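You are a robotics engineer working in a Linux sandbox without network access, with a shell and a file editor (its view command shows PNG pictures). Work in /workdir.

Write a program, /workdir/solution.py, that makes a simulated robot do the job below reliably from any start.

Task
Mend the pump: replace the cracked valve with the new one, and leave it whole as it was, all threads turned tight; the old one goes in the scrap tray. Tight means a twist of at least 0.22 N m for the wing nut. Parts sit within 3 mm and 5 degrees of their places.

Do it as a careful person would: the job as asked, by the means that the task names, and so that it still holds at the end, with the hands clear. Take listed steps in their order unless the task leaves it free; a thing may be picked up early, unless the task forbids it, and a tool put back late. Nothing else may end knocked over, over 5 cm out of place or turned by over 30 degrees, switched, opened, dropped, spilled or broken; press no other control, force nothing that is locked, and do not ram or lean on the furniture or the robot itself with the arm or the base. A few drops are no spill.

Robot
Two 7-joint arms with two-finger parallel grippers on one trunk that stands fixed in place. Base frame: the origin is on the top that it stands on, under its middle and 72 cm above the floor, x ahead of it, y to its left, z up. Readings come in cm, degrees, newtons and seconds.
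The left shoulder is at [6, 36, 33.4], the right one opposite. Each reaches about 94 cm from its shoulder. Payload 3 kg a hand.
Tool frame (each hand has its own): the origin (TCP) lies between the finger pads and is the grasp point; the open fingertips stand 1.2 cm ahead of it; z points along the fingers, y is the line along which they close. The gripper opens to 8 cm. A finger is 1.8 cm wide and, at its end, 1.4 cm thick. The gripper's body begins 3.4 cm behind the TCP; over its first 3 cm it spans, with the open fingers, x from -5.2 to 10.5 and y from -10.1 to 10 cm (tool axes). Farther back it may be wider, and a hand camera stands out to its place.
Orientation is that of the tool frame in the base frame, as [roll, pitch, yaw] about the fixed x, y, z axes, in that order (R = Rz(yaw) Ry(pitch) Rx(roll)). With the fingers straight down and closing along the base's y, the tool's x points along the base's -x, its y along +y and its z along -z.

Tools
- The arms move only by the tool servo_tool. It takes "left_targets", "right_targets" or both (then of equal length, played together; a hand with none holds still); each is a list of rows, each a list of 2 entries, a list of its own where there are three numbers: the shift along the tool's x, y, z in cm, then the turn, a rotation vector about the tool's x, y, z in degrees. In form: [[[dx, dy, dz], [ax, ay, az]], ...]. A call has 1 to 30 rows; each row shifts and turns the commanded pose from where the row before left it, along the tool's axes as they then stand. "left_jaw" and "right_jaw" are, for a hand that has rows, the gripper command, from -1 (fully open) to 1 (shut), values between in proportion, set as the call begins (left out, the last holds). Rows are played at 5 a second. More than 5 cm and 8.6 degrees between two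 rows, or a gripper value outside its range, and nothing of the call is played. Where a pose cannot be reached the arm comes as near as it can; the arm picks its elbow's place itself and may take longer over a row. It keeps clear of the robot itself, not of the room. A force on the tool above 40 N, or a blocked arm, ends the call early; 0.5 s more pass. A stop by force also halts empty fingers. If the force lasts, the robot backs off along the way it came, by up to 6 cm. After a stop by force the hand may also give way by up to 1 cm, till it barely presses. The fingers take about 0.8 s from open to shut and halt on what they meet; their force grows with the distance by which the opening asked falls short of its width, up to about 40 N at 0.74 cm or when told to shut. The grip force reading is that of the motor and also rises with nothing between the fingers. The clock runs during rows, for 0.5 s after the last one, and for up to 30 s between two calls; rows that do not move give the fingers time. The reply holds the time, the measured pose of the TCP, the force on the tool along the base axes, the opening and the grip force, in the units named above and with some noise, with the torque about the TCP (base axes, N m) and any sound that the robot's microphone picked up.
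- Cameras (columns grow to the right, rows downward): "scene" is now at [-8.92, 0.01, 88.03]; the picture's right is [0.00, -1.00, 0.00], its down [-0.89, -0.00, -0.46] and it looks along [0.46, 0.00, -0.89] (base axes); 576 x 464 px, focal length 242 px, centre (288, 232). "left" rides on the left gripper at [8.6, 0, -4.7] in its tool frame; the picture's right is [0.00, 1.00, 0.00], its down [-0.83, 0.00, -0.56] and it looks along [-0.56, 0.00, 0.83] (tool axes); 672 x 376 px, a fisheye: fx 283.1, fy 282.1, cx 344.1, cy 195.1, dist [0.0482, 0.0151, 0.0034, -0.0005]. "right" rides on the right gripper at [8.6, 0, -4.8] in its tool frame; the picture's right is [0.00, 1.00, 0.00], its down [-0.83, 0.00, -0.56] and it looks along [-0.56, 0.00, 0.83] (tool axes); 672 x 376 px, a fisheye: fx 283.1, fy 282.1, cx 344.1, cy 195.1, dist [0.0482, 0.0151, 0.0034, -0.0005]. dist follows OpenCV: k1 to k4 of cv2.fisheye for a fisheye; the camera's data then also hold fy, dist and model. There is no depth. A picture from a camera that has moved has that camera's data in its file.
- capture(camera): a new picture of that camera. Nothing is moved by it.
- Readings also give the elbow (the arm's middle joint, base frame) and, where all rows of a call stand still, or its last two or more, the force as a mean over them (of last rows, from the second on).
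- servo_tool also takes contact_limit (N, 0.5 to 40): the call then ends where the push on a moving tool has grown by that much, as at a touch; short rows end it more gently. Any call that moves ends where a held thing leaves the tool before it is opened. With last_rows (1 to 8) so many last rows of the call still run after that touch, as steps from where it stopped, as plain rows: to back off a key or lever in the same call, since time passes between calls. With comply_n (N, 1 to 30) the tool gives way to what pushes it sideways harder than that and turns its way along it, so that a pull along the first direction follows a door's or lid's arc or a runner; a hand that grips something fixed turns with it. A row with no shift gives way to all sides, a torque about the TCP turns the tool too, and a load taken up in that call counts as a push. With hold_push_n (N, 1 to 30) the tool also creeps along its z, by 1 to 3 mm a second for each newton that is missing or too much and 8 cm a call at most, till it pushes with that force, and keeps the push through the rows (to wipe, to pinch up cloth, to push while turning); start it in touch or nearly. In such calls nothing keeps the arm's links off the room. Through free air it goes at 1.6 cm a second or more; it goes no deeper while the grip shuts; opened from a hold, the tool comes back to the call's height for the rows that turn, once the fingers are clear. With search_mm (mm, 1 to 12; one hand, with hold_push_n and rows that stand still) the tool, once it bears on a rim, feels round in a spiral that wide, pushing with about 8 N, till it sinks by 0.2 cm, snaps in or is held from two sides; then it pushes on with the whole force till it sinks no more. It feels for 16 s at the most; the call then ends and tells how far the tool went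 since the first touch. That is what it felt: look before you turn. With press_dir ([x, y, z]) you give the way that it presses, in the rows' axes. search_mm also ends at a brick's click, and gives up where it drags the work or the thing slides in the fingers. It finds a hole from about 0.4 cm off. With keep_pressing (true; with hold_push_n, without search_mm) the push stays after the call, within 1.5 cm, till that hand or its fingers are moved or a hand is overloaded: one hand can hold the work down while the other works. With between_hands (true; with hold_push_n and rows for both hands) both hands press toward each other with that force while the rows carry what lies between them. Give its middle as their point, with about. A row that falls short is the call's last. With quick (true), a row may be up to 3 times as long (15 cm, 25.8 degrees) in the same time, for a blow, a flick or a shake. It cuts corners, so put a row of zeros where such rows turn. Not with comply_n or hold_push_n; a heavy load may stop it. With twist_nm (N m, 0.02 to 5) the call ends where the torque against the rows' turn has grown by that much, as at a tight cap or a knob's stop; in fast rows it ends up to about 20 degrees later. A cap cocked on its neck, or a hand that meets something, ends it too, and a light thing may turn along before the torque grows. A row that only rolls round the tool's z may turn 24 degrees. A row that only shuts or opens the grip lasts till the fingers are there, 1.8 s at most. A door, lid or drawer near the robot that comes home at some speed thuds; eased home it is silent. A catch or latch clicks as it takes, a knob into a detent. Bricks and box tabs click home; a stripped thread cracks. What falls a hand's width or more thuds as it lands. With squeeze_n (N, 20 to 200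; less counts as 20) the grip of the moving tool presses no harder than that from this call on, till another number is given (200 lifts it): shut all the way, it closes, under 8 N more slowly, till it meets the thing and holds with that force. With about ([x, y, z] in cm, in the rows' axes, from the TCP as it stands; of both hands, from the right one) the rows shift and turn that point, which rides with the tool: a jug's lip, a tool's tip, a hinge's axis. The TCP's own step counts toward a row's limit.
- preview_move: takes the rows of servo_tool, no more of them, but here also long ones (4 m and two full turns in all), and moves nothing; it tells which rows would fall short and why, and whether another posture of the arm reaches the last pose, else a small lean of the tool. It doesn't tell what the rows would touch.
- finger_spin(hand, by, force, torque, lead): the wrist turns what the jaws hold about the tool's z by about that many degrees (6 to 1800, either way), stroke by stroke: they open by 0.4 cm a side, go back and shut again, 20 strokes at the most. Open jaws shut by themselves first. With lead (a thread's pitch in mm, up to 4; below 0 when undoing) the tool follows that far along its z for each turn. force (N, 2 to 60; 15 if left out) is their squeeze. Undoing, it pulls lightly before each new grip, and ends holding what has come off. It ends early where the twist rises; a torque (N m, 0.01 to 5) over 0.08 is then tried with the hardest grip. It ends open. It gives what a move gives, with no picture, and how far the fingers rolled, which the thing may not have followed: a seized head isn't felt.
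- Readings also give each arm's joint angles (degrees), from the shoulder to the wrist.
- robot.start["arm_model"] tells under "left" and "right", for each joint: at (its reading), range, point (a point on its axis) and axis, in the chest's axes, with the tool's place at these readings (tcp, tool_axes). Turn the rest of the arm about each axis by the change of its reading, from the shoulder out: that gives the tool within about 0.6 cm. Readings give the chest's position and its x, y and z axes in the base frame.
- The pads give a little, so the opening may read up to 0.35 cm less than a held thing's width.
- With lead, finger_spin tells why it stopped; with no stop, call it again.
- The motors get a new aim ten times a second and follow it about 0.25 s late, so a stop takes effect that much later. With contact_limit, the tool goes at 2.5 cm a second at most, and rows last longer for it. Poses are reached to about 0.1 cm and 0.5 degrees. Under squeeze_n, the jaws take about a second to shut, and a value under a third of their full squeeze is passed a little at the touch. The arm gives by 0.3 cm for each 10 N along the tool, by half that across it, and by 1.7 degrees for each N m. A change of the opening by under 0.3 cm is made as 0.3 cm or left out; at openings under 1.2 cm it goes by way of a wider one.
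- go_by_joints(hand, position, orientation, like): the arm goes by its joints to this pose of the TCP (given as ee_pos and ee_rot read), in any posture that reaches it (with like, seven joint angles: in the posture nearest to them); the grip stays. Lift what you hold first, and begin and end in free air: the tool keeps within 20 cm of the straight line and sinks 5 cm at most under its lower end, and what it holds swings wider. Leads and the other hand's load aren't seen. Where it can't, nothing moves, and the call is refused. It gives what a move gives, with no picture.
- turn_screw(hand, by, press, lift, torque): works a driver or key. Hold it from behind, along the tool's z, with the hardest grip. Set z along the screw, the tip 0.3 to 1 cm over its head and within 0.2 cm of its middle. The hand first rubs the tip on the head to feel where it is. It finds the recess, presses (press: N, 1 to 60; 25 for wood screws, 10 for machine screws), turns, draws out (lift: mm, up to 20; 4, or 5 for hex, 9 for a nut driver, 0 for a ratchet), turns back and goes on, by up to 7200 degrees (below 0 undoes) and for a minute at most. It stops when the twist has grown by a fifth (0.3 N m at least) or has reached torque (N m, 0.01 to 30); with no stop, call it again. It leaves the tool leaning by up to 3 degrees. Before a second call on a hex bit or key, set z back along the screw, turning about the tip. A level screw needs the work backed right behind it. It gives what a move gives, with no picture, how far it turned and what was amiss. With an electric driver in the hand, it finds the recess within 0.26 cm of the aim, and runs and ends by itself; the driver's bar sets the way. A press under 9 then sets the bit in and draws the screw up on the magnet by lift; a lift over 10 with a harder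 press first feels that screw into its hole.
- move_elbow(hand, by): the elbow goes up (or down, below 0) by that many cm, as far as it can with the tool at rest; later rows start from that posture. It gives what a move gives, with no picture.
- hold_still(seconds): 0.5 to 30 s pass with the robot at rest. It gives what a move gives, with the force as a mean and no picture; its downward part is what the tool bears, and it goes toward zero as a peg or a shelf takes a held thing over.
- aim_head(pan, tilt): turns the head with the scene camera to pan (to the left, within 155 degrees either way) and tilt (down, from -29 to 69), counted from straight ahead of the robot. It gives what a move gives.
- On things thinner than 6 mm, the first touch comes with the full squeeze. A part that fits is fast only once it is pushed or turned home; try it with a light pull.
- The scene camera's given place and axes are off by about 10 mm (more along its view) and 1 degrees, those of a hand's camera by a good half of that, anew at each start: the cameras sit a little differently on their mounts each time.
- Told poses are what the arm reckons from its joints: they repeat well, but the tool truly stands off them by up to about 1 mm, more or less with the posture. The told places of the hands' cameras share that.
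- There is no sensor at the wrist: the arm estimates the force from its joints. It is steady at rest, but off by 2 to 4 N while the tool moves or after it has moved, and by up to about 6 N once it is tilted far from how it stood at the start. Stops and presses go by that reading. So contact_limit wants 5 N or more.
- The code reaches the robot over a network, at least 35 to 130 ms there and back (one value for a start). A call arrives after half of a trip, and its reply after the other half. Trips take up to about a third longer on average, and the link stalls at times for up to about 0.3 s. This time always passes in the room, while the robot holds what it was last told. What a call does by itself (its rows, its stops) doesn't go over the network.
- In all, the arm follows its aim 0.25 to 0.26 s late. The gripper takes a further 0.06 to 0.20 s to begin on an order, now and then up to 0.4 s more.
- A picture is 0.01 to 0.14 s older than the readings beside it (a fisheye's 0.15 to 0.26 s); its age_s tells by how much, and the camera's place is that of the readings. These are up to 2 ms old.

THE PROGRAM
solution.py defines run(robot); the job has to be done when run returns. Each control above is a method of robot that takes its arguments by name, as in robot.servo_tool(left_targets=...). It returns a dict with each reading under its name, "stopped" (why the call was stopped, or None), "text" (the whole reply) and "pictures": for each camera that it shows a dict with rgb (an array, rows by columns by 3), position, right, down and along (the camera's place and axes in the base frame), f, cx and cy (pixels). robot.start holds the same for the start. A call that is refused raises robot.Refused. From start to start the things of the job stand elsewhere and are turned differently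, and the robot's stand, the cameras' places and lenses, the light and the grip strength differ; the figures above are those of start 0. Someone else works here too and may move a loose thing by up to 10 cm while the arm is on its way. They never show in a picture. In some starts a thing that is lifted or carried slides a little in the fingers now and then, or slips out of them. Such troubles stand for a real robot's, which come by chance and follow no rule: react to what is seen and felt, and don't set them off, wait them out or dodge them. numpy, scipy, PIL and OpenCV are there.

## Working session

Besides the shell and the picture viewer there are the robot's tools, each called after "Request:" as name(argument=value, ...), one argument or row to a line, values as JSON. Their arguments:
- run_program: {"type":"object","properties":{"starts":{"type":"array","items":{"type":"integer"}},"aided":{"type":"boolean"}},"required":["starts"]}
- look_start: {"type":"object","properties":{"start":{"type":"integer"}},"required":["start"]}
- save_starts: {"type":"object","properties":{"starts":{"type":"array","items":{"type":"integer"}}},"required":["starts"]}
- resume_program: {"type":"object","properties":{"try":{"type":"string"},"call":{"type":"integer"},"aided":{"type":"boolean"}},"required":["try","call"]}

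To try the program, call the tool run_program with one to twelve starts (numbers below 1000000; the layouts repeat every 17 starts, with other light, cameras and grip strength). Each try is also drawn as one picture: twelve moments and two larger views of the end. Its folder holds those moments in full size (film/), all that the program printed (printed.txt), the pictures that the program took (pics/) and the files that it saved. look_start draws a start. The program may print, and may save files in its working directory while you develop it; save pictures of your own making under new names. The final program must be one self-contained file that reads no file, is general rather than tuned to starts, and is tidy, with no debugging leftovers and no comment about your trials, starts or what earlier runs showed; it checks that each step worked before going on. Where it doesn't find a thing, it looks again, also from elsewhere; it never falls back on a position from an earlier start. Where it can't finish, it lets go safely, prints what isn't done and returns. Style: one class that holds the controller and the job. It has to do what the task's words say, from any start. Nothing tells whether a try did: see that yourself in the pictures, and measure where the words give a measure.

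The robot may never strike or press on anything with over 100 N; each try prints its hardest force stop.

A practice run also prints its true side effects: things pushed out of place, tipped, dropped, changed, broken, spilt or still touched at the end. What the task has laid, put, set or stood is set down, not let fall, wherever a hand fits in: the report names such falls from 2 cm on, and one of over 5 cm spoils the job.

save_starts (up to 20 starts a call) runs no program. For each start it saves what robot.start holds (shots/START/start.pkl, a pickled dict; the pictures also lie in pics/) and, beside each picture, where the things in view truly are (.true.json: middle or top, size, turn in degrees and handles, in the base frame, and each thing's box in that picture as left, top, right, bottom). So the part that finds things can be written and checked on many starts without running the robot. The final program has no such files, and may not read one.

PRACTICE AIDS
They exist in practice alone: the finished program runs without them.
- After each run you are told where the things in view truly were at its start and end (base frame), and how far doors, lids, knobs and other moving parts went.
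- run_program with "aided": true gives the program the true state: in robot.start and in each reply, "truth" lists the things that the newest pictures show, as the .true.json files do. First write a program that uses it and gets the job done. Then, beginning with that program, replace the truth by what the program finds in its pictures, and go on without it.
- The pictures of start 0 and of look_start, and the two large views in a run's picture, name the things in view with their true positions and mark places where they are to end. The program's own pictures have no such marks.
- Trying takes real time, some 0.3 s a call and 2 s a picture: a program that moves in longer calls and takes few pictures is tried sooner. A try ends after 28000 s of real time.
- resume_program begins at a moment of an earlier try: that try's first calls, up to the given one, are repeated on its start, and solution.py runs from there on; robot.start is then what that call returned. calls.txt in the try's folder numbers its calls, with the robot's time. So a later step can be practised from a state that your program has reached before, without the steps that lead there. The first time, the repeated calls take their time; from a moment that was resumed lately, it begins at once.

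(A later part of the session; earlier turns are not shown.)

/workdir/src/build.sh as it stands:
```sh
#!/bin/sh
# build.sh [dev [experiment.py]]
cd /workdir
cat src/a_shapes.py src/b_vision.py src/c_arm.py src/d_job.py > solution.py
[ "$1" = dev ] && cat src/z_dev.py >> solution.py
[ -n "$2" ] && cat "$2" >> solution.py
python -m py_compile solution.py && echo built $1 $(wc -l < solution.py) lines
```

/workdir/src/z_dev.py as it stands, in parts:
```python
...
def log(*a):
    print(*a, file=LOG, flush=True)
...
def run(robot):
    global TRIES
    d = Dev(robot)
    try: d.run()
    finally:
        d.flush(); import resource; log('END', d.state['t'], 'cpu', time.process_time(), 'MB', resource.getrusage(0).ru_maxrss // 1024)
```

```bash
cd /workdir && cat src/z_dev.py; cat dev/resume.txt; cat dev/lg.sh; src/build.sh dev
```

```text
# ======================================================================== development harness
import os, pickle, sys, time, json, traceback, inspect
np.set_printoptions(precision=2, suppress=True, linewidth=220)
LOG = None
def log(*a):
    print(*a, file=LOG, flush=True)
def f6(T):
    return '-' if T is None else str(twist(T).round(2))
class Proxy:
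    def __init__(s, robot): s.r = robot; s.n = 0; s.start = robot.start; s.Refused = robot.Refused
    def __getattr__(s, name):
        def f(**k):
            s.n += 1
            try: out = getattr(s.r, name)(**k)
            except s.Refused as e:
                log(f'#{s.n} {name} REFUSED {e}'); raise
            who = [fr.function for fr in inspect.stack(0)[1:9] if fr.function not in ('call', 'play', 'travel', 'f', 'attempt', 'run', '<genexpr>')][:3]
            extra = ' | '.join(l for l in out.get('text', '').split('\n') if l and not l.startswith(('left_', 'right_', 't:', 'chest', 'head pan', 'right joints allow')))
            opts = {a: (round(b, 2) if isinstance(b, float) else b) for a, b in k.items() if a not in ('right_targets', 'position', 'orientation', 'like')}
            if name == 'servo_tool' or name in ('move_elbow', 'go_by_joints', 'finger_spin'):
                log(f"#{s.n} {out['t']:.1f} {'<'.join(who)} {name if name != 'servo_tool' else len(k.get('right_targets', []))} {opts or ''} p{out['right_ee_pos']} r{out['right_ee_rot']} F{out['right_contact_force']} Tz{out['right_ft_torque'][2]} w{out['right_grip_width']} g{out['right_finger_force']} q{np.round(out['right_joint angles']).astype(int)} {'STOP ' + str(out['stopped']) if out['stopped'] else ''} {extra[:260]}")
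            elif name == 'preview_move':
                if 'every row' not in extra: log(f'#{s.n} preview {extra[:200]}')
            elif extra and name != 'capture': log(f'#{s.n} {name} {extra[:200]}')
            return out
        return f
_locate, _fit = locate, fit
def mname(model):
    return next((k for k, v in MODELS.items() if v is model), '?')
def locate(model, guesses, spans, *a):
    t = time.process_time(); out = _locate(model, guesses, spans, *a)
    log(f'      locate {mname(model)} span {spans} -> {f6(out[0])} score {out[1]:.2f} share {out[2]:.2f} cpu {time.process_time() - t:.1f}')
    if DEV.views: DEV.views[-1]['fits'].append((mname(model), list(DEV.fitted), out))
    return out
KEEP = ('mounts', 'table_tints', 'places', 'fitted', 'seat_grips', 'held', 'grip', 'bare', 'released', 'upset', 'held_width', 'safe_z')
class Dev(PumpMender):
    def __init__(s, robot):
        global LOG, DEV
        LOG = open('log.txt', 'w'); DEV = s
        super().__init__(Proxy(robot)); s.views = []; s.skip = None
        if robot.start['t'] > 0.5:
            snap = pickle.load(open(open('/workdir/dev/resume.txt').read().strip(), 'rb'))
            if 'state' in snap: snap = dict(snap['state'], n=snap['n'], what=None)
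            s.robot.n, s.skip = snap.pop('n'), snap.pop('what'); s.__dict__.update(snap)
    def snapshot(s, what):
        state = {k: v for k, v in s.__dict__.items() if k not in ('robot', 'state', 'skins', 'limits', 'views', 'skip')}
        pickle.dump(dict(state, n=s.robot.n, what=what), open(f'snap_{s.robot.n}.pkl', 'wb'))
    def steps(s):
        steps = super().steps()
        if s.skip: steps = steps[[w for w, _ in steps].index(s.skip):]
        def wrapped(what, step):
            def go():
                log(f'=== {what} (snap_{s.robot.n}) t={s.state["t"]} cpu={time.process_time():.0f}'); s.snapshot(what)
                try: step()
                except Exception as e:
                    log('!!! ', repr(e), [f'{f.name}:{f.lineno}' for f in traceback.extract_tb(e.__traceback__)][1:]); raise
                finally: s.flush()
            return go
        return [(w, wrapped(w, f)) for w, f in steps]
    def flush(s):
        for v in s.views: pickle.dump(v, open(f'view_{v["n"]}.pkl', 'wb'))
        s.views = []
    def look(s, camera='right'):
        s.flush(); v = super().look(camera); truth = s.state.get('truth') or []
        s.views.append(dict(n=s.robot.n, lens=dict(v.lens), camera=v.camera, robot=v.robot, tool=s.tool, width=s.width, truth=truth, fits=[], name=camera, state=pickle.loads(pickle.dumps({k: getattr(s, k) for k in KEEP})), q=s.joints, ql=s.state['left_joint angles']))
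        log(f'   view_{s.robot.n} {camera} ' + ' '.join(f"{t['name'].split()[-1] if 'valve' not in t['name'] else t['name'][:3]}{t.get('centre', t.get('top'))}/{t['yaw']:.0f}/{t.get('tilt', 0):.0f}".replace(' ', '') for t in truth if t['name'] != 'leaflet'))
        return v
    def sight_pump(s, view):
        before = s.places['foot']; super().sight_pump(view); log('      pump', f6(s.places['foot']), 'same' if before is s.places['foot'] else '')
    def sight_load(s, view):
        before = s.grip; log('      load expected at', f6(s.tool @ inv(before))); super().sight_load(view); log('      load moved in hand by', f6(inv(s.grip) @ before))
        if s.views: s.views[-1]['fits'].append((s.held, list(s.fitted), (s.tool @ inv(s.grip), 0, 0)))
    def calibrate(s):
        super().calibrate(); log('      calibrated', f6(s.places['foot']), 'mount', f6(s.mounts['right']))
    def approach(s, routes, costs, opening, touching=()):
        t = time.process_time(); i = super().approach(routes, costs, opening, touching)
        if i is None: log('      reach NONE of', len(routes), 'best room', s.rooms_along(routes, opening, touching).max().round(1)); return i
        g = min(routes[i], key=lambda T: round(T[2, 3], 2))
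        r = s.rehearse(s.joints[None], [routes[i]], opening, touching).min()
        log(f'      reach {g[:3, 3]} yaw {heading(g) % 360:.0f} lean {twist(inv(hand_at((0, 0, 0), heading(g))) @ g)[3:5]} room {r:.1f} of {len(routes)} cpu {time.process_time() - t:.1f}')
        return i
    def sight(s, name, view, *a):
        ok = super().sight(name, view, *a); T = s.places.get(name)
        log(f'      sight {name}', f'{T[:3, 3]} yaw {bearing(T[:3, 0]):.0f} tilt {tilt_of(T):.0f}' if ok else 'NONE', 'upset' if name in s.upset else '')
        if s.views: s.views[-1]['fits'].append((name, list(s.fitted), (T if ok else np.eye(4), 0, 0)))
        return ok
    def sight_seat(s, name, view):
        ok = super().sight_seat(name, view); log(f'      seat {name}', f6(inv(s.seat(name)) @ s.places[name]) if ok else 'NONE'); return ok
def run(robot):
    global TRIES
    d = Dev(robot)
    try: d.run()
    finally:
        d.flush(); import resource; log('END', d.state['t'], 'cpu', time.process_time(), 'MB', resource.getrusage(0).ru_maxrss // 1024)
/workdir/runs/015_start11/view_532.pkl
#!/bin/bash
# lg.sh run from to [width]: log lines between two call numbers
awk -v a=$2 -v b=$3 '{ if ($0 ~ /^#[0-9]+ /) {n=substr($1,2)+0} else if ($1 ~ /^view_/) {n=substr($1,6)+0}; if (n>=a && n<=b) print }' /workdir/runs/$1/log.txt | sed -e 's/the commanded pose is now the measured one//; s/(right hand)//; s/ scrap\[[^ ]*//; s/ tray\[[^ ]*//; s/, /,/g; s/  */ /g; s/reach<reach</reach</' | cut -c1-${4:-200}
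built dev 1446 lines
```

Request:
run_program(
  starts=[102,103,106,110,113,114,115,116,117,104,105,107],
  aided=true,
)

```text
start 102: the program crashed; ended at 10 s after 7 calls; force stops 0; side effects: none; picture: runs/017_start102/film.png
truly, at the start (base frame, cm): new valve middle [11.8, -11.1, 1.1], turned -87.0 degrees; pump barrel middle [13.9, 10.0, 12.6], turned -90.0 degrees; pump plunger middle [17.0, 10.0, 17.9], turned -90.0 degrees; wing nut middle [17.0, 16.4, 20.1], turned -90.0 degrees; wing nut middle [17.0, 3.6, 20.1], turned -90.0 degrees; scrap top [21.5, -23.0, 0.4], turned -92.0 degrees; leaflet middle [47.8, 32.5, 13.3], turned -83.0 degrees
truly, at the end (base frame, cm): new valve middle [11.8, -11.1, 1.1], turned -87.0 degrees; pump barrel middle [13.9, 10.0, 12.6], turned -90.0 degrees; pump plunger middle [17.0, 10.0, 17.9], turned -90.0 degrees; wing nut middle [17.0, 16.4, 20.1], turned -90.0 degrees; wing nut middle [17.0, 3.6, 20.1], turned -90.0 degrees; scrap top [21.5, -23.0, 0.4], turned -92.0 degrees
Traceback (most recent call last):
  File "solution.py", line 1406, in go
    try: step()
         ~~~~^^
  File "solution.py", line 1004, in survey
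    self.calibrate()
    ~~~~~~~~~~~~~~^^
  File "solution.py", line 1426, in calibrate
    super().calibrate(); log('      calibrated', f6(s.places['foot']), 'mount', f6(s.mounts['right']))
    ~~~~~~~~~~~~~~~~~^^
  File "solution.py", line 975, in calibrate
    view = self.screened(self.look(), self.fitted, self.places['foot'])
                         ~~~~~~~~~^^
  File "solution.py", line 1416, in look
    s.flush(); v = super().look(camera); truth = s.state.get('truth') or []
    ~~~~~~~^^
  File "solution.py", line 1413, in flush
    for v in s.views: pickle.dump(v, open(f'view_{v["n"]}.pkl', 'wb'))
                      ~~~~~~~~~~~^^^^^^^^^^^^^^^^^^^^^^^^^^^^^^^^^^^^^
_pickle.PicklingError: Can't pickle <class '<run_path>.Sighting'>: import of module '<run_path>' failed

During handling of the above exception, another exception occurred:

Traceback (most recent call last):
  File "solution.py", line 1444, in run
    try: d.run()
         ~~~~~^^
  File "solution.py", line 1342, in run
    while steps and self.attempt(*steps[0]):
                    ~~~~~~~~~~~~^^^^^^^^^^^
  File "solution.py", line 1327, in attempt
    step()
    ~~~~^^
  File "solution.py", line 1409, in go
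    finally: s.flush()
             ~~~~~~~^^
  File "solution.py", line 1413, in flush
    for v in s.views: pickle.dump(v, open(f'view_{v["n"]}.pkl', 'wb'))
                      ~~~~~~~~~~~^^^^^^^^^^^^^^^^^^^^^^^^^^^^^^^^^^^^^
_pickle.PicklingError: Can't pickle <class '<run_path>.Sighting'>: import of module '<run_path>' failed

During handling of the above exception, another exception occurred:

Traceback (most recent call last):
  File "solution.py", line 1446, in run
    d.flush(); import resource; log('END', d.state['t'], 'cpu', time.process_time(), 'MB', resource.getrusage(0).ru_maxrss // 1024)
    ~~~~~~~^^
  File "solution.py", line 1413, in flush
    for v in s.views: pickle.dump(v, open(f'view_{v["n"]}.pkl', 'wb'))
                      ~~~~~~~~~~~^^^^^^^^^^^^^^^^^^^^^^^^^^^^^^^^^^^^^
_pickle.PicklingError: Can't pickle <class '<run_path>.Sighting'>: import of module '<run_path>' failed

start 103: the program crashed; ended at 10 s after 7 calls; force stops 0; side effects: none; picture: runs/017_start103/film.png
truly, at the start (base frame, cm): new valve middle [17.4, -2.5, 1.1], turned 149.0 degrees; pump barrel middle [8.9, 15.0, 12.6], turned -90.0 degrees; pump plunger middle [12.0, 15.0, 17.9], turned -90.0 degrees; wing nut middle [12.0, 21.4, 20.1], turned -90.0 degrees; wing nut middle [12.0, 8.6, 20.1], turned -90.0 degrees; scrap top [4.0, -21.0, 0.4], turned 0.0 degrees; leaflet middle [35.8, 34.5, 13.3], turned -77.0 degrees
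truly, at the end (base frame, cm): new valve middle [17.4, -2.5, 1.1], turned 149.0 degrees; pump barrel middle [8.9, 15.0, 12.6], turned -90.0 degrees; pump plunger middle [12.0, 15.0, 17.9], turned -90.0 degrees; wing nut middle [12.0, 21.4, 20.1], turned -90.0 degrees; wing nut middle [12.0, 8.6, 20.1], turned -90.0 degrees; scrap top [4.0, -21.0, 0.4], turned 0.0 degrees; leaflet middle [35.8, 34.5, 13.3], turned -77.0 degrees
Traceback (most recent call last):
  File "solution.py", line 1406, in go
    try: step()
         ~~~~^^
  File "solution.py", line 1004, in survey
    self.calibrate()
    ~~~~~~~~~~~~~~^^
  File "solution.py", line 1426, in calibrate
    super().calibrate(); log('      calibrated', f6(s.places['foot']), 'mount', f6(s.mounts['right']))
    ~~~~~~~~~~~~~~~~~^^
  File "solution.py", line 975, in calibrate
    view = self.screened(self.look(), self.fitted, self.places['foot'])
                         ~~~~~~~~~^^
  File "solution.py", line 1416, in look
    s.flush(); v = super().look(camera); truth = s.state.get('truth') or []
    ~~~~~~~^^
  File "solution.py", line 1413, in flush
    for v in s.views: pickle.dump(v, open(f'view_{v["n"]}.pkl', 'wb'))
                      ~~~~~~~~~~~^^^^^^^^^^^^^^^^^^^^^^^^^^^^^^^^^^^^^
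_pickle.PicklingError: Can't pickle <class '<run_path>.Sighting'>: import of module '<run_path>' failed

During handling of the above exception, another exception occurred:

Traceback (most recent call last):
  File "solution.py", line 1444, in run
    try: d.run()
         ~~~~~^^
  File "solution.py", line 1342, in run
    while steps and self.attempt(*steps[0]):
                    ~~~~~~~~~~~~^^^^^^^^^^^
  File "solution.py", line 1327, in attempt
    step()
    ~~~~^^
  File "solution.py", line 1409, in go
    finally: s.flush()
             ~~~~~~~^^
  File "solution.py", line 1413, in flush
    for v in s.views: pickle.dump(v, open(f'view_{v["n"]}.pkl', 'wb'))
                      ~~~~~~~~~~~^^^^^^^^^^^^^^^^^^^^^^^^^^^^^^^^^^^^^
_pickle.PicklingError: Can't pickle <class '<run_path>.Sighting'>: import of module '<run_path>' failed

During handling of the above exception, another exception occurred:

Traceback (most recent call last):
  File "solution.py", line 1446, in run
    d.flush(); import resource; log('END', d.state['t'], 'cpu', time.process_time(), 'MB', resource.getrusage(0).ru_maxrss // 1024)
    ~~~~~~~^^
  File "solution.py", line 1413, in flush
    for v in s.views: pickle.dump(v, open(f'view_{v["n"]}.pkl', 'wb'))
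                      ~~~~~~~~~~~^^^^^^^^^^^^^^^^^^^^^^^^^^^^^^^^^^^^^
_pickle.PicklingError: Can't pickle <class '<run_path>.Sighting'>: import of module '<run_path>' failed

start 106: the program crashed; ended at 11 s after 7 calls; force stops 0; side effects: none; picture: runs/017_start106/film.png
truly, at the start (base frame, cm): new valve middle [21.8, -8.5, 1.1], turned -160.0 degrees; pump barrel middle [8.9, 5.0, 12.6], turned -90.0 degrees; pump plunger middle [12.0, 5.0, 17.9], turned -90.0 degrees; wing nut middle [12.0, 11.4, 20.1], turned -90.0 degrees; wing nut middle [12.0, -1.4, 20.1], turned -90.0 degrees; scrap top [20.4, -24.4, 0.4], turned -115.0 degrees; leaflet middle [36.3, 35.5, 13.3], turned -77.0 degrees
truly, at the end (base frame, cm): new valve middle [21.8, -8.5, 1.1], turned -160.0 degrees; pump barrel middle [8.9, 5.0, 12.6], turned -90.0 degrees; pump plunger middle [12.0, 5.0, 17.9], turned -90.0 degrees; wing nut middle [12.0, 11.4, 20.1], turned -90.0 degrees; wing nut middle [12.0, -1.4, 20.1], turned -90.0 degrees; scrap top [20.4, -24.4, 0.4], turned -115.0 degrees; scrap tray middle [20.4, -24.4, 1.1], turned -115.0 degrees
Traceback (most recent call last):
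  File "solution.py", line 1406, in go
    try: step()
         ~~~~^^
  File "solution.py", line 1004, in survey
    self.calibrate()
    ~~~~~~~~~~~~~~^^
  File "solution.py", line 1426, in calibrate
    super().calibrate(); log('      calibrated', f6(s.places['foot']), 'mount', f6(s.mounts['right']))
    ~~~~~~~~~~~~~~~~~^^
  File "solution.py", line 975, in calibrate
    view = self.screened(self.look(), self.fitted, self.places['foot'])
                         ~~~~~~~~~^^
  File "solution.py", line 1416, in look
    s.flush(); v = super().look(camera); truth = s.state.get('truth') or []
    ~~~~~~~^^
  File "solution.py", line 1413, in flush
    for v in s.views: pickle.dump(v, open(f'view_{v["n"]}.pkl', 'wb'))
                      ~~~~~~~~~~~^^^^^^^^^^^^^^^^^^^^^^^^^^^^^^^^^^^^^
_pickle.PicklingError: Can't pickle <class '<run_path>.Sighting'>: import of module '<run_path>' failed

During handling of the above exception, another exception occurred:

Traceback (most recent call last):
  File "solution.py", line 1444, in run
    try: d.run()
         ~~~~~^^
  File "solution.py", line 1342, in run
    while steps and self.attempt(*steps[0]):
                    ~~~~~~~~~~~~^^^^^^^^^^^
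  File "solution.py", line 1327, in attempt
    step()
    ~~~~^^
  File "solution.py", line 1409, in go
    finally: s.flush()
             ~~~~~~~^^
  File "solution.py", line 1413, in flush
    for v in s.views: pickle.dump(v, open(f'view_{v["n"]}.pkl', 'wb'))
                      ~~~~~~~~~~~^^^^^^^^^^^^^^^^^^^^^^^^^^^^^^^^^^^^^
_pickle.PicklingError: Can't pickle <class '<run_path>.Sighting'>: import of module '<run_path>' failed

During handling of the above exception, another exception occurred:

Traceback (most recent call last):
  File "solution.py", line 1446, in run
    d.flush(); import resource; log('END', d.state['t'], 'cpu', time.process_time(), 'MB', resource.getrusage(0).ru_maxrss // 1024)
    ~~~~~~~^^
  File "solution.py", line 1413, in flush
    for v in s.views: pickle.dump(v, open(f'view_{v["n"]}.pkl', 'wb'))
                      ~~~~~~~~~~~^^^^^^^^^^^^^^^^^^^^^^^^^^^^^^^^^^^^^
_pickle.PicklingError: Can't pickle <class '<run_path>.Sighting'>: import of module '<run_path>' failed

start 110: the program crashed; ended at 8 s after 5 calls; force stops 0; side effects: none; picture: runs/017_start110/film.png
truly, at the start (base frame, cm): new valve middle [17.4, -10.6, 1.1], turned -123.0 degrees; pump barrel middle [8.9, 15.0, 12.6], turned -90.0 degrees; pump plunger middle [12.0, 15.0, 17.9], turned -90.0 degrees; wing nut middle [12.0, 21.4, 20.1], turned -90.0 degrees; wing nut middle [12.0, 8.6, 20.1], turned -90.0 degrees; scrap top [4.0, -21.0, 0.4], turned 0.0 degrees; leaflet middle [36.1, 48.4, 13.3], turned -93.0 degrees
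truly, at the end (base frame, cm): new valve middle [17.4, -10.6, 1.1], turned -123.0 degrees; pump barrel middle [8.9, 15.0, 12.6], turned -90.0 degrees; pump plunger middle [12.0, 15.0, 17.9], turned -90.0 degrees; wing nut middle [12.0, 21.4, 20.1], turned -90.0 degrees; wing nut middle [12.0, 8.6, 20.1], turned -90.0 degrees; scrap top [4.0, -21.0, 0.4], turned 0.0 degrees
Traceback (most recent call last):
  File "solution.py", line 1406, in go
    try: step()
         ~~~~^^
  File "solution.py", line 1004, in survey
    self.calibrate()
    ~~~~~~~~~~~~~~^^
  File "solution.py", line 1426, in calibrate
    super().calibrate(); log('      calibrated', f6(s.places['foot']), 'mount', f6(s.mounts['right']))
    ~~~~~~~~~~~~~~~~~^^
  File "solution.py", line 975, in calibrate
    view = self.screened(self.look(), self.fitted, self.places['foot'])
                         ~~~~~~~~~^^
  File "solution.py", line 1416, in look
    s.flush(); v = super().look(camera); truth = s.state.get('truth') or []
    ~~~~~~~^^
  File "solution.py", line 1413, in flush
    for v in s.views: pickle.dump(v, open(f'view_{v["n"]}.pkl', 'wb'))
                      ~~~~~~~~~~~^^^^^^^^^^^^^^^^^^^^^^^^^^^^^^^^^^^^^
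_pickle.PicklingError: Can't pickle <class '<run_path>.Sighting'>: import of module '<run_path>' failed

During handling of the above exception, another exception occurred:

Traceback (most recent call last):
  File "solution.py", line 1444, in run
    try: d.run()
         ~~~~~^^
  File "solution.py", line 1342, in run
    while steps and self.attempt(*steps[0]):
                    ~~~~~~~~~~~~^^^^^^^^^^^
  File "solution.py", line 1327, in attempt
    step()
    ~~~~^^
  File "solution.py", line 1409, in go
    finally: s.flush()
             ~~~~~~~^^
  File "solution.py", line 1413, in flush
    for v in s.views: pickle.dump(v, open(f'view_{v["n"]}.pkl', 'wb'))
                      ~~~~~~~~~~~^^^^^^^^^^^^^^^^^^^^^^^^^^^^^^^^^^^^^
_pickle.PicklingError: Can't pickle <class '<run_path>.Sighting'>: import of module '<run_path>' failed

During handling of the above exception, another exception occurred:

Traceback (most recent call last):
  File "solution.py", line 1446, in run
    d.flush(); import resource; log('END', d.state['t'], 'cpu', time.process_time(), 'MB', resource.getrusage(0).ru_maxrss // 1024)
    ~~~~~~~^^
  File "solution.py", line 1413, in flush
    for v in s.views: pickle.dump(v, open(f'view_{v["n"]}.pkl', 'wb'))
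                      ~~~~~~~~~~~^^^^^^^^^^^^^^^^^^^^^^^^^^^^^^^^^^^^^
_pickle.PicklingError: Can't pickle <class '<run_path>.Sighting'>: import of module '<run_path>' failed

start 113: the program crashed; ended at 8 s after 5 calls; force stops 0; side effects: none; picture: runs/017_start113/film.png
truly, at the start (base frame, cm): new valve middle [17.6, -2.7, 1.1], turned -81.0 degrees; pump barrel middle [13.9, 15.0, 12.6], turned -90.0 degrees; pump plunger middle [17.0, 15.0, 17.9], turned -90.0 degrees; wing nut middle [17.0, 21.4, 20.1], turned -90.0 degrees; wing nut middle [17.0, 8.6, 20.1], turned -90.0 degrees; scrap top [9.0, -21.0, 0.4], turned 0.0 degrees; leaflet middle [36.2, 50.6, 13.3], turned -75.0 degrees
truly, at the end (base frame, cm): new valve middle [17.6, -2.7, 1.1], turned -81.0 degrees; pump barrel middle [13.9, 15.0, 12.6], turned -90.0 degrees; pump plunger middle [17.0, 15.0, 17.9], turned -90.0 degrees; wing nut middle [17.0, 21.4, 20.1], turned -90.0 degrees; wing nut middle [17.0, 8.6, 20.1], turned -90.0 degrees; scrap top [9.0, -21.0, 0.4], turned 0.0 degrees
Traceback (most recent call last):
  File "solution.py", line 1406, in go
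    try: step()
         ~~~~^^
  File "solution.py", line 1004, in survey
    self.calibrate()
    ~~~~~~~~~~~~~~^^
  File "solution.py", line 1426, in calibrate
    super().calibrate(); log('      calibrated', f6(s.places['foot']), 'mount', f6(s.mounts['right']))
    ~~~~~~~~~~~~~~~~~^^
  File "solution.py", line 975, in calibrate
    view = self.screened(self.look(), self.fitted, self.places['foot'])
                         ~~~~~~~~~^^
  File "solution.py", line 1416, in look
    s.flush(); v = super().look(camera); truth = s.state.get('truth') or []
    ~~~~~~~^^
  File "solution.py", line 1413, in flush
    for v in s.views: pickle.dump(v, open(f'view_{v["n"]}.pkl', 'wb'))
                      ~~~~~~~~~~~^^^^^^^^^^^^^^^^^^^^^^^^^^^^^^^^^^^^^
_pickle.PicklingError: Can't pickle <class '<run_path>.Sighting'>: import of module '<run_path>' failed

During handling of the above exception, another exception occurred:

Traceback (most recent call last):
  File "solution.py", line 1444, in run
    try: d.run()
         ~~~~~^^
  File "solution.py", line 1342, in run
    while steps and self.attempt(*steps[0]):
                    ~~~~~~~~~~~~^^^^^^^^^^^
  File "solution.py", line 1327, in attempt
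    step()
    ~~~~^^
  File "solution.py", line 1409, in go
    finally: s.flush()
             ~~~~~~~^^
  File "solution.py", line 1413, in flush
    for v in s.views: pickle.dump(v, open(f'view_{v["n"]}.pkl', 'wb'))
                      ~~~~~~~~~~~^^^^^^^^^^^^^^^^^^^^^^^^^^^^^^^^^^^^^
_pickle.PicklingError: Can't pickle <class '<run_path>.Sighting'>: import of module '<run_path>' failed

During handling of the above exception, another exception occurred:

Traceback (most recent call last):
  File "solution.py", line 1446, in run
    d.flush(); import resource; log('END', d.state['t'], 'cpu', time.process_time(), 'MB', resource.getrusage(0).ru_maxrss // 1024)
    ~~~~~~~^^
  File "solution.py", line 1413, in flush
    for v in s.views: pickle.dump(v, open(f'view_{v["n"]}.pkl', 'wb'))
                      ~~~~~~~~~~~^^^^^^^^^^^^^^^^^^^^^^^^^^^^^^^^^^^^^
_pickle.PicklingError: Can't pickle <class '<run_path>.Sighting'>: import of module '<run_path>' failed

start 114: the program crashed; ended at 10 s after 7 calls; force stops 0; side effects: none; picture: runs/017_start114/film.png
truly, at the start (base frame, cm): new valve middle [30.5, 11.8, 1.1], turned 18.0 degrees; pump barrel middle [13.9, 20.0, 12.6], turned -90.0 degrees; pump plunger middle [17.0, 20.0, 17.9], turned -90.0 degrees; wing nut middle [17.0, 26.4, 20.1], turned -90.0 degrees; wing nut middle [17.0, 13.6, 20.1], turned -90.0 degrees; scrap top [9.0, -16.0, 0.4], turned 0.0 degrees; leaflet middle [42.8, 40.4, 13.3], turned -76.0 degrees
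truly, at the end (base frame, cm): new valve middle [30.5, 11.8, 1.1], turned 18.0 degrees; pump barrel middle [13.9, 20.0, 12.6], turned -90.0 degrees; pump plunger middle [17.0, 20.0, 17.9], turned -90.0 degrees; wing nut middle [17.0, 26.4, 20.1], turned -90.0 degrees; wing nut middle [17.0, 13.6, 20.1], turned -90.0 degrees; scrap top [9.0, -16.0, 0.4], turned 0.0 degrees; leaflet middle [42.8, 40.4, 13.3], turned -76.0 degrees
Traceback (most recent call last):
  File "solution.py", line 1406, in go
    try: step()
         ~~~~^^
  File "solution.py", line 1004, in survey
    self.calibrate()
    ~~~~~~~~~~~~~~^^
  File "solution.py", line 1426, in calibrate
    super().calibrate(); log('      calibrated', f6(s.places['foot']), 'mount', f6(s.mounts['right']))
    ~~~~~~~~~~~~~~~~~^^
  File "solution.py", line 975, in calibrate
    view = self.screened(self.look(), self.fitted, self.places['foot'])
                         ~~~~~~~~~^^
  File "solution.py", line 1416, in look
    s.flush(); v = super().look(camera); truth = s.state.get('truth') or []
    ~~~~~~~^^
  File "solution.py", line 1413, in flush
    for v in s.views: pickle.dump(v, open(f'view_{v["n"]}.pkl', 'wb'))
                      ~~~~~~~~~~~^^^^^^^^^^^^^^^^^^^^^^^^^^^^^^^^^^^^^
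_pickle.PicklingError: Can't pickle <class '<run_path>.Sighting'>: import of module '<run_path>' failed

During handling of the above exception, another exception occurred:

Traceback (most recent call last):
  File "solution.py", line 1444, in run
    try: d.run()
         ~~~~~^^
  File "solution.py", line 1342, in run
    while steps and self.attempt(*steps[0]):
                    ~~~~~~~~~~~~^^^^^^^^^^^
  File "solution.py", line 1327, in attempt
    step()
    ~~~~^^
  File "solution.py", line 1409, in go
    finally: s.flush()
             ~~~~~~~^^
  File "solution.py", line 1413, in flush
    for v in s.views: pickle.dump(v, open(f'view_{v["n"]}.pkl', 'wb'))
                      ~~~~~~~~~~~^^^^^^^^^^^^^^^^^^^^^^^^^^^^^^^^^^^^^
_pickle.PicklingError: Can't pickle <class '<run_path>.Sighting'>: import of module '<run_path>' failed

During handling of the above exception, another exception occurred:

Traceback (most recent call last):
  File "solution.py", line 1446, in run
    d.flush(); import resource; log('END', d.state['t'], 'cpu', time.process_time(), 'MB', resource.getrusage(0).ru_maxrss // 1024)
    ~~~~~~~^^
  File "solution.py", line 1413, in flush
    for v in s.views: pickle.dump(v, open(f'view_{v["n"]}.pkl', 'wb'))
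                      ~~~~~~~~~~~^^^^^^^^^^^^^^^^^^^^^^^^^^^^^^^^^^^^^
_pickle.PicklingError: Can't pickle <class '<run_path>.Sighting'>: import of module '<run_path>' failed

start 115: the program crashed; ended at 10 s after 7 calls; force stops 0; side effects: none; picture: runs/017_start115/film.png
truly, at the start (base frame, cm): new valve middle [9.6, 2.0, 1.1], turned -163.0 degrees; pump barrel middle [13.9, 20.0, 12.6], turned -90.0 degrees; pump plunger middle [17.0, 20.0, 17.9], turned -90.0 degrees; wing nut middle [17.0, 26.4, 20.1], turned -90.0 degrees; wing nut middle [17.0, 13.6, 20.1], turned -90.0 degrees; scrap top [9.0, -16.0, 0.4], turned 0.0 degrees; leaflet middle [49.5, 39.9, 13.3], turned -93.0 degrees
truly, at the end (base frame, cm): new valve middle [9.6, 2.0, 1.1], turned -163.0 degrees; pump barrel middle [13.9, 20.0, 12.6], turned -90.0 degrees; pump plunger middle [17.0, 20.0, 17.9], turned -90.0 degrees; wing nut middle [17.0, 26.4, 20.1], turned -90.0 degrees; wing nut middle [17.0, 13.6, 20.1], turned -90.0 degrees; scrap top [9.0, -16.0, 0.4], turned 0.0 degrees
Traceback (most recent call last):
  File "solution.py", line 1406, in go
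    try: step()
         ~~~~^^
  File "solution.py", line 1004, in survey
    self.calibrate()
    ~~~~~~~~~~~~~~^^
  File "solution.py", line 1426, in calibrate
    super().calibrate(); log('      calibrated', f6(s.places['foot']), 'mount', f6(s.mounts['right']))
    ~~~~~~~~~~~~~~~~~^^
  File "solution.py", line 975, in calibrate
    view = self.screened(self.look(), self.fitted, self.places['foot'])
                         ~~~~~~~~~^^
  File "solution.py", line 1416, in look
    s.flush(); v = super().look(camera); truth = s.state.get('truth') or []
    ~~~~~~~^^
  File "solution.py", line 1413, in flush
    for v in s.views: pickle.dump(v, open(f'view_{v["n"]}.pkl', 'wb'))
                      ~~~~~~~~~~~^^^^^^^^^^^^^^^^^^^^^^^^^^^^^^^^^^^^^
_pickle.PicklingError: Can't pickle <class '<run_path>.Sighting'>: import of module '<run_path>' failed

During handling of the above exception, another exception occurred:

Traceback (most recent call last):
  File "solution.py", line 1444, in run
    try: d.run()
         ~~~~~^^
  File "solution.py", line 1342, in run
    while steps and self.attempt(*steps[0]):
                    ~~~~~~~~~~~~^^^^^^^^^^^
  File "solution.py", line 1327, in attempt
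    step()
    ~~~~^^
  File "solution.py", line 1409, in go
    finally: s.flush()
             ~~~~~~~^^
  File "solution.py", line 1413, in flush
    for v in s.views: pickle.dump(v, open(f'view_{v["n"]}.pkl', 'wb'))
                      ~~~~~~~~~~~^^^^^^^^^^^^^^^^^^^^^^^^^^^^^^^^^^^^^
_pickle.PicklingError: Can't pickle <class '<run_path>.Sighting'>: import of module '<run_path>' failed

During handling of the above exception, another exception occurred:

Traceback (most recent call last):
  File "solution.py", line 1446, in run
    d.flush(); import resource; log('END', d.state['t'], 'cpu', time.process_time(), 'MB', resource.getrusage(0).ru_maxrss // 1024)
    ~~~~~~~^^
  File "solution.py", line 1413, in flush
    for v in s.views: pickle.dump(v, open(f'view_{v["n"]}.pkl', 'wb'))
                      ~~~~~~~~~~~^^^^^^^^^^^^^^^^^^^^^^^^^^^^^^^^^^^^^
_pickle.PicklingError: Can't pickle <class '<run_path>.Sighting'>: import of module '<run_path>' failed

start 116: the program crashed; ended at 8 s after 5 calls; force stops 0; side effects: none; picture: runs/017_start116/film.png
truly, at the start (base frame, cm): new valve middle [0.3, 22.4, 1.1], turned -159.0 degrees; pump barrel middle [8.9, 15.0, 12.6], turned -90.0 degrees; pump plunger middle [12.0, 15.0, 17.9], turned -90.0 degrees; wing nut middle [12.0, 21.4, 20.1], turned -90.0 degrees; wing nut middle [12.0, 8.6, 20.1], turned -90.0 degrees; scrap top [17.1, -4.4, 0.4], turned -5.0 degrees; leaflet middle [33.8, 37.0, 13.3], turned -74.0 degrees
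truly, at the end (base frame, cm): new valve middle [0.3, 22.4, 1.1], turned -159.0 degrees; pump barrel middle [8.9, 15.0, 12.6], turned -90.0 degrees; pump plunger middle [12.0, 15.0, 17.9], turned -90.0 degrees; wing nut middle [12.0, 21.4, 20.1], turned -90.0 degrees; wing nut middle [12.0, 8.6, 20.1], turned -90.0 degrees; scrap top [17.1, -4.4, 0.4], turned -5.0 degrees; scrap tray middle [17.1, -4.4, 1.1], turned -5.0 degrees; leaflet middle [33.8, 37.0, 13.3], turned -74.0 degrees
Traceback (most recent call last):
  File "solution.py", line 1406, in go
    try: step()
         ~~~~^^
  File "solution.py", line 1004, in survey
    self.calibrate()
    ~~~~~~~~~~~~~~^^
  File "solution.py", line 1426, in calibrate
    super().calibrate(); log('      calibrated', f6(s.places['foot']), 'mount', f6(s.mounts['right']))
    ~~~~~~~~~~~~~~~~~^^
  File "solution.py", line 975, in calibrate
    view = self.screened(self.look(), self.fitted, self.places['foot'])
                         ~~~~~~~~~^^
  File "solution.py", line 1416, in look
    s.flush(); v = super().look(camera); truth = s.state.get('truth') or []
    ~~~~~~~^^
  File "solution.py", line 1413, in flush
    for v in s.views: pickle.dump(v, open(f'view_{v["n"]}.pkl', 'wb'))
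                      ~~~~~~~~~~~^^^^^^^^^^^^^^^^^^^^^^^^^^^^^^^^^^^^^
_pickle.PicklingError: Can't pickle <class '<run_path>.Sighting'>: import of module '<run_path>' failed

During handling of the above exception, another exception occurred:

Traceback (most recent call last):
  File "solution.py", line 1444, in run
    try: d.run()
         ~~~~~^^
  File "solution.py", line 1342, in run
    while steps and self.attempt(*steps[0]):
                    ~~~~~~~~~~~~^^^^^^^^^^^
  File "solution.py", line 1327, in attempt
    step()
    ~~~~^^
  File "solution.py", line 1409, in go
    finally: s.flush()
             ~~~~~~~^^
  File "solution.py", line 1413, in flush
    for v in s.views: pickle.dump(v, open(f'view_{v["n"]}.pkl', 'wb'))
                      ~~~~~~~~~~~^^^^^^^^^^^^^^^^^^^^^^^^^^^^^^^^^^^^^
_pickle.PicklingError: Can't pickle <class '<run_path>.Sighting'>: import of module '<run_path>' failed

During handling of the above exception, another exception occurred:

Traceback (most recent call last):
  File "solution.py", line 1446, in run
    d.flush(); import resource; log('END', d.state['t'], 'cpu', time.process_time(), 'MB', resource.getrusage(0).ru_maxrss // 1024)
    ~~~~~~~^^
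  File "solution.py", line 1413, in flush
    for v in s.views: pickle.dump(v, open(f'view_{v["n"]}.pkl', 'wb'))
                      ~~~~~~~~~~~^^^^^^^^^^^^^^^^^^^^^^^^^^^^^^^^^^^^^
_pickle.PicklingError: Can't pickle <class '<run_path>.Sighting'>: import of module '<run_path>' failed

start 117: the program crashed; ended at 10 s after 7 calls; force stops 0; side effects: none; picture: runs/017_start117/film.png
truly, at the start (base frame, cm): new valve middle [20.2, -2.4, 1.1], turned -176.0 degrees; pump barrel middle [13.9, 20.0, 12.6], turned -90.0 degrees; pump plunger middle [17.0, 20.0, 17.9], turned -90.0 degrees; wing nut middle [17.0, 26.4, 20.1], turned -90.0 degrees; wing nut middle [17.0, 13.6, 20.1], turned -90.0 degrees; scrap top [9.0, -16.0, 0.4], turned 0.0 degrees; leaflet middle [43.9, 37.1, 13.3], turned -71.0 degrees
truly, at the end (base frame, cm): new valve middle [20.2, -2.4, 1.1], turned -176.0 degrees; pump barrel middle [13.9, 20.0, 12.6], turned -90.0 degrees; pump plunger middle [17.0, 20.0, 17.9], turned -90.0 degrees; wing nut middle [17.0, 26.4, 20.1], turned -90.0 degrees; wing nut middle [17.0, 13.6, 20.1], turned -90.0 degrees; scrap top [9.0, -16.0, 0.4], turned 0.0 degrees; leaflet middle [43.9, 37.1, 13.3], turned -71.0 degrees
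Traceback (most recent call last):
  File "solution.py", line 1406, in go
    try: step()
         ~~~~^^
  File "solution.py", line 1004, in survey
    self.calibrate()
    ~~~~~~~~~~~~~~^^
  File "solution.py", line 1426, in calibrate
    super().calibrate(); log('      calibrated', f6(s.places['foot']), 'mount', f6(s.mounts['right']))
    ~~~~~~~~~~~~~~~~~^^
  File "solution.py", line 975, in calibrate
    view = self.screened(self.look(), self.fitted, self.places['foot'])
                         ~~~~~~~~~^^
  File "solution.py", line 1416, in look
    s.flush(); v = super().look(camera); truth = s.state.get('truth') or []
    ~~~~~~~^^
  File "solution.py", line 1413, in flush
    for v in s.views: pickle.dump(v, open(f'view_{v["n"]}.pkl', 'wb'))
                      ~~~~~~~~~~~^^^^^^^^^^^^^^^^^^^^^^^^^^^^^^^^^^^^^
_pickle.PicklingError: Can't pickle <class '<run_path>.Sighting'>: import of module '<run_path>' failed

During handling of the above exception, another exception occurred:

Traceback (most recent call last):
  File "solution.py", line 1444, in run
    try: d.run()
         ~~~~~^^
  File "solution.py", line 1342, in run
    while steps and self.attempt(*steps[0]):
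                    ~~~~~~~~~~~~^^^^^^^^^^^
  File "solution.py", line 1327, in attempt
    step()
    ~~~~^^
  File "solution.py", line 1409, in go
    finally: s.flush()
             ~~~~~~~^^
  File "solution.py", line 1413, in flush
    for v in s.views: pickle.dump(v, open(f'view_{v["n"]}.pkl', 'wb'))
                      ~~~~~~~~~~~^^^^^^^^^^^^^^^^^^^^^^^^^^^^^^^^^^^^^
_pickle.PicklingError: Can't pickle <class '<run_path>.Sighting'>: import of module '<run_path>' failed

During handling of the above exception, another exception occurred:

Traceback (most recent call last):
  File "solution.py", line 1446, in run
    d.flush(); import resource; log('END', d.state['t'], 'cpu', time.process_time(), 'MB', resource.getrusage(0).ru_maxrss // 1024)
    ~~~~~~~^^
  File "solution.py", line 1413, in flush
    for v in s.views: pickle.dump(v, open(f'view_{v["n"]}.pkl', 'wb'))
                      ~~~~~~~~~~~^^^^^^^^^^^^^^^^^^^^^^^^^^^^^^^^^^^^^
_pickle.PicklingError: Can't pickle <class '<run_path>.Sighting'>: import of module '<run_path>' failed

start 104: the program crashed; ended at 11 s after 7 calls; force stops 0; side effects: none; picture: runs/017_start104/film.png
truly, at the start (base frame, cm): new valve middle [19.5, -6.9, 1.1], turned -126.0 degrees; pump barrel middle [8.9, 15.0, 12.6], turned -90.0 degrees; pump plunger middle [12.0, 15.0, 17.9], turned -90.0 degrees; wing nut middle [12.0, 21.4, 20.1], turned -90.0 degrees; wing nut middle [12.0, 8.6, 20.1], turned -90.0 degrees; scrap top [4.0, -21.0, 0.4], turned 0.0 degrees; leaflet middle [31.5, 41.5, 13.3], turned -75.0 degrees
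truly, at the end (base frame, cm): new valve middle [19.5, -6.9, 1.1], turned -126.0 degrees; pump barrel middle [8.9, 15.0, 12.6], turned -90.0 degrees; pump plunger middle [12.0, 15.0, 17.9], turned -90.0 degrees; wing nut middle [12.0, 21.4, 20.1], turned -90.0 degrees; wing nut middle [12.0, 8.6, 20.1], turned -90.0 degrees; scrap top [4.0, -21.0, 0.4], turned 0.0 degrees; leaflet middle [31.5, 41.5, 13.3], turned -75.0 degrees
Traceback (most recent call last):
  File "solution.py", line 1406, in go
    try: step()
         ~~~~^^
  File "solution.py", line 1004, in survey
    self.calibrate()
    ~~~~~~~~~~~~~~^^
  File "solution.py", line 1426, in calibrate
    super().calibrate(); log('      calibrated', f6(s.places['foot']), 'mount', f6(s.mounts['right']))
    ~~~~~~~~~~~~~~~~~^^
  File "solution.py", line 975, in calibrate
    view = self.screened(self.look(), self.fitted, self.places['foot'])
                         ~~~~~~~~~^^
  File "solution.py", line 1416, in look
    s.flush(); v = super().look(camera); truth = s.state.get('truth') or []
    ~~~~~~~^^
  File "solution.py", line 1413, in flush
    for v in s.views: pickle.dump(v, open(f'view_{v["n"]}.pkl', 'wb'))
                      ~~~~~~~~~~~^^^^^^^^^^^^^^^^^^^^^^^^^^^^^^^^^^^^^
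_pickle.PicklingError: Can't pickle <class '<run_path>.Sighting'>: import of module '<run_path>' failed

During handling of the above exception, another exception occurred:

Traceback (most recent call last):
  File "solution.py", line 1444, in run
    try: d.run()
         ~~~~~^^
  File "solution.py", line 1342, in run
    while steps and self.attempt(*steps[0]):
                    ~~~~~~~~~~~~^^^^^^^^^^^
  File "solution.py", line 1327, in attempt
    step()
    ~~~~^^
  File "solution.py", line 1409, in go
    finally: s.flush()
             ~~~~~~~^^
  File "solution.py", line 1413, in flush
    for v in s.views: pickle.dump(v, open(f'view_{v["n"]}.pkl', 'wb'))
                      ~~~~~~~~~~~^^^^^^^^^^^^^^^^^^^^^^^^^^^^^^^^^^^^^
_pickle.PicklingError: Can't pickle <class '<run_path>.Sighting'>: import of module '<run_path>' failed

During handling of the above exception, another exception occurred:

Traceback (most recent call last):
  File "solution.py", line 1446, in run
    d.flush(); import resource; log('END', d.state['t'], 'cpu', time.process_time(), 'MB', resource.getrusage(0).ru_maxrss // 1024)
    ~~~~~~~^^
  File "solution.py", line 1413, in flush
    for v in s.views: pickle.dump(v, open(f'view_{v["n"]}.pkl', 'wb'))
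                      ~~~~~~~~~~~^^^^^^^^^^^^^^^^^^^^^^^^^^^^^^^^^^^^^
_pickle.PicklingError: Can't pickle <class '<run_path>.Sighting'>: import of module '<run_path>' failed

start 105: the program crashed; ended at 8 s after 5 calls; force stops 0; side effects: none; picture: runs/017_start105/film.png
truly, at the start (base frame, cm): new valve middle [20.4, -6.6, 1.1], turned -96.0 degrees; pump barrel middle [8.9, 15.0, 12.6], turned -90.0 degrees; pump plunger middle [12.0, 15.0, 17.9], turned -90.0 degrees; wing nut middle [12.0, 21.4, 20.1], turned -90.0 degrees; wing nut middle [12.0, 8.6, 20.1], turned -90.0 degrees; scrap top [4.0, -21.0, 0.4], turned 0.0 degrees; leaflet middle [36.1, 37.8, 13.3], turned -93.0 degrees
truly, at the end (base frame, cm): new valve middle [20.4, -6.6, 1.1], turned -96.0 degrees; pump barrel middle [8.9, 15.0, 12.6], turned -90.0 degrees; pump plunger middle [12.0, 15.0, 17.9], turned -90.0 degrees; wing nut middle [12.0, 21.4, 20.1], turned -90.0 degrees; wing nut middle [12.0, 8.6, 20.1], turned -90.0 degrees; scrap top [4.0, -21.0, 0.4], turned 0.0 degrees; leaflet middle [36.1, 37.8, 13.3], turned -93.0 degrees
Traceback (most recent call last):
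  File "solution.py", line 1406, in go
    try: step()
         ~~~~^^
  File "solution.py", line 1004, in survey
    self.calibrate()
    ~~~~~~~~~~~~~~^^
  File "solution.py", line 1426, in calibrate
    super().calibrate(); log('      calibrated', f6(s.places['foot']), 'mount', f6(s.mounts['right']))
    ~~~~~~~~~~~~~~~~~^^
  File "solution.py", line 975, in calibrate
    view = self.screened(self.look(), self.fitted, self.places['foot'])
                         ~~~~~~~~~^^
  File "solution.py", line 1416, in look
    s.flush(); v = super().look(camera); truth = s.state.get('truth') or []
    ~~~~~~~^^
  File "solution.py", line 1413, in flush
    for v in s.views: pickle.dump(v, open(f'view_{v["n"]}.pkl', 'wb'))
                      ~~~~~~~~~~~^^^^^^^^^^^^^^^^^^^^^^^^^^^^^^^^^^^^^
_pickle.PicklingError: Can't pickle <class '<run_path>.Sighting'>: import of module '<run_path>' failed

During handling of the above exception, another exception occurred:

Traceback (most recent call last):
  File "solution.py", line 1444, in run
    try: d.run()
         ~~~~~^^
  File "solution.py", line 1342, in run
    while steps and self.attempt(*steps[0]):
                    ~~~~~~~~~~~~^^^^^^^^^^^
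  File "solution.py", line 1327, in attempt
    step()
    ~~~~^^
  File "solution.py", line 1409, in go
    finally: s.flush()
             ~~~~~~~^^
  File "solution.py", line 1413, in flush
    for v in s.views: pickle.dump(v, open(f'view_{v["n"]}.pkl', 'wb'))
                      ~~~~~~~~~~~^^^^^^^^^^^^^^^^^^^^^^^^^^^^^^^^^^^^^
_pickle.PicklingError: Can't pickle <class '<run_path>.Sighting'>: import of module '<run_path>' failed

During handling of the above exception, another exception occurred:

Traceback (most recent call last):
  File "solution.py", line 1446, in run
    d.flush(); import resource; log('END', d.state['t'], 'cpu', time.process_time(), 'MB', resource.getrusage(0).ru_maxrss // 1024)
    ~~~~~~~^^
  File "solution.py", line 1413, in flush
    for v in s.views: pickle.dump(v, open(f'view_{v["n"]}.pkl', 'wb'))
                      ~~~~~~~~~~~^^^^^^^^^^^^^^^^^^^^^^^^^^^^^^^^^^^^^
_pickle.PicklingError: Can't pickle <class '<run_path>.Sighting'>: import of module '<run_path>' failed

start 107: the program crashed; ended at 10 s after 7 calls; force stops 0; side effects: none; picture: runs/017_start107/film.png
truly, at the start (base frame, cm): new valve middle [24.9, -10.3, 1.1], turned 20.0 degrees; pump barrel middle [8.9, 15.0, 12.6], turned -90.0 degrees; pump plunger middle [12.0, 15.0, 17.9], turned -90.0 degrees; wing nut middle [12.0, 21.4, 20.1], turned -90.0 degrees; wing nut middle [12.0, 8.6, 20.1], turned -90.0 degrees; scrap top [4.0, -21.0, 0.4], turned 0.0 degrees; leaflet middle [36.4, 44.6, 13.3], turned -90.0 degrees
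truly, at the end (base frame, cm): new valve middle [24.9, -10.3, 1.1], turned 20.0 degrees; pump barrel middle [8.9, 15.0, 12.6], turned -90.0 degrees; pump plunger middle [12.0, 15.0, 17.9], turned -90.0 degrees; wing nut middle [12.0, 21.4, 20.1], turned -90.0 degrees; wing nut middle [12.0, 8.6, 20.1], turned -90.0 degrees; scrap top [4.0, -21.0, 0.4], turned 0.0 degrees
Traceback (most recent call last):
  File "solution.py", line 1406, in go
    try: step()
         ~~~~^^
  File "solution.py", line 1004, in survey
    self.calibrate()
    ~~~~~~~~~~~~~~^^
  File "solution.py", line 1426, in calibrate
    super().calibrate(); log('      calibrated', f6(s.places['foot']), 'mount', f6(s.mounts['right']))
    ~~~~~~~~~~~~~~~~~^^
  File "solution.py", line 975, in calibrate
    view = self.screened(self.look(), self.fitted, self.places['foot'])
                         ~~~~~~~~~^^
  File "solution.py", line 1416, in look
    s.flush(); v = super().look(camera); truth = s.state.get('truth') or []
    ~~~~~~~^^
  File "solution.py", line 1413, in flush
    for v in s.views: pickle.dump(v, open(f'view_{v["n"]}.pkl', 'wb'))
                      ~~~~~~~~~~~^^^^^^^^^^^^^^^^^^^^^^^^^^^^^^^^^^^^^
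_pickle.PicklingError: Can't pickle <class '<run_path>.Sighting'>: import of module '<run_path>' failed

During handling of the above exception, another exception occurred:

Traceback (most recent call last):
  File "solution.py", line 1444, in run
    try: d.run()
         ~~~~~^^
  File "solution.py", line 1342, in run
    while steps and self.attempt(*steps[0]):
                    ~~~~~~~~~~~~^^^^^^^^^^^
  File "solution.py", line 1327, in attempt
    step()
    ~~~~^^
  File "solution.py", line 1409, in go
    finally: s.flush()
             ~~~~~~~^^
  File "solution.py", line 1413, in flush
    for v in s.views: pickle.dump(v, open(f'view_{v["n"]}.pkl', 'wb'))
                      ~~~~~~~~~~~^^^^^^^^^^^^^^^^^^^^^^^^^^^^^^^^^^^^^
_pickle.PicklingError: Can't pickle <class '<run_path>.Sighting'>: import of module '<run_path>' failed

During handling of the above exception, another exception occurred:

Traceback (most recent call last):
  File "solution.py", line 1446, in run
    d.flush(); import resource; log('END', d.state['t'], 'cpu', time.process_time(), 'MB', resource.getrusage(0).ru_maxrss // 1024)
    ~~~~~~~^^
  File "solution.py", line 1413, in flush
    for v in s.views: pickle.dump(v, open(f'view_{v["n"]}.pkl', 'wb'))
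                      ~~~~~~~~~~~^^^^^^^^^^^^^^^^^^^^^^^^^^^^^^^^^^^^^
_pickle.PicklingError: Can't pickle <class '<run_path>.Sighting'>: import of module '<run_path>' failed
```

```bash
cd /workdir && python - <<'E'
s=open('src/z_dev.py').read()
s=s.replace("list(DEV.fitted), out))","list(DEV.fitted), tuple(out)))")
s=s.replace("""    try: d.run()
    finally:""","""    try: d.run()
    except Exception as e:
        log(traceback.format_exc()); print('CRASH', repr(e)[:150])
    finally:""")
open('src/z_dev.py','w').write(s)
E
cat > dev/exp_short.py <<'E'
class Dev(Dev):
    def steps(s): return super().steps()[:2]
E
src/build.sh dev dev/exp_short.py
```

```text
built dev 1450 lines
```

Request:
run_program(
  starts=[102],
  aided=true,
)

```text
start 102: the program ran to its end; ended at 57 s after 44 calls; force stops 0; side effects: none; picture: runs/018_start102/film.png
truly, at the start (base frame, cm): new valve middle [11.8, -11.1, 1.1], turned -87.0 degrees; pump barrel middle [13.9, 10.0, 12.6], turned -90.0 degrees; pump plunger middle [17.0, 10.0, 17.9], turned -90.0 degrees; wing nut middle [17.0, 16.4, 20.1], turned -90.0 degrees; wing nut middle [17.0, 3.6, 20.1], turned -90.0 degrees; scrap top [21.5, -23.0, 0.4], turned -92.0 degrees; leaflet middle [47.8, 32.5, 13.3], turned -83.0 degrees
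truly, at the end (base frame, cm): new valve middle [11.8, -11.1, 1.1], turned -87.0 degrees; pump barrel middle [13.9, 10.0, 12.6], turned -90.0 degrees; pump plunger middle [38.1, -42.1, 8.1], turned -100.0 degrees; wing nut middle [17.0, 16.4, 20.1], turned -90.0 degrees; wing nut middle [17.0, 3.6, 20.1], turned -90.0 degrees; scrap top [21.5, -23.0, 0.4], turned -92.0 degrees; scrap tray middle [21.5, -23.0, 1.1], turned -92.0 degrees
The pump is mended.
```

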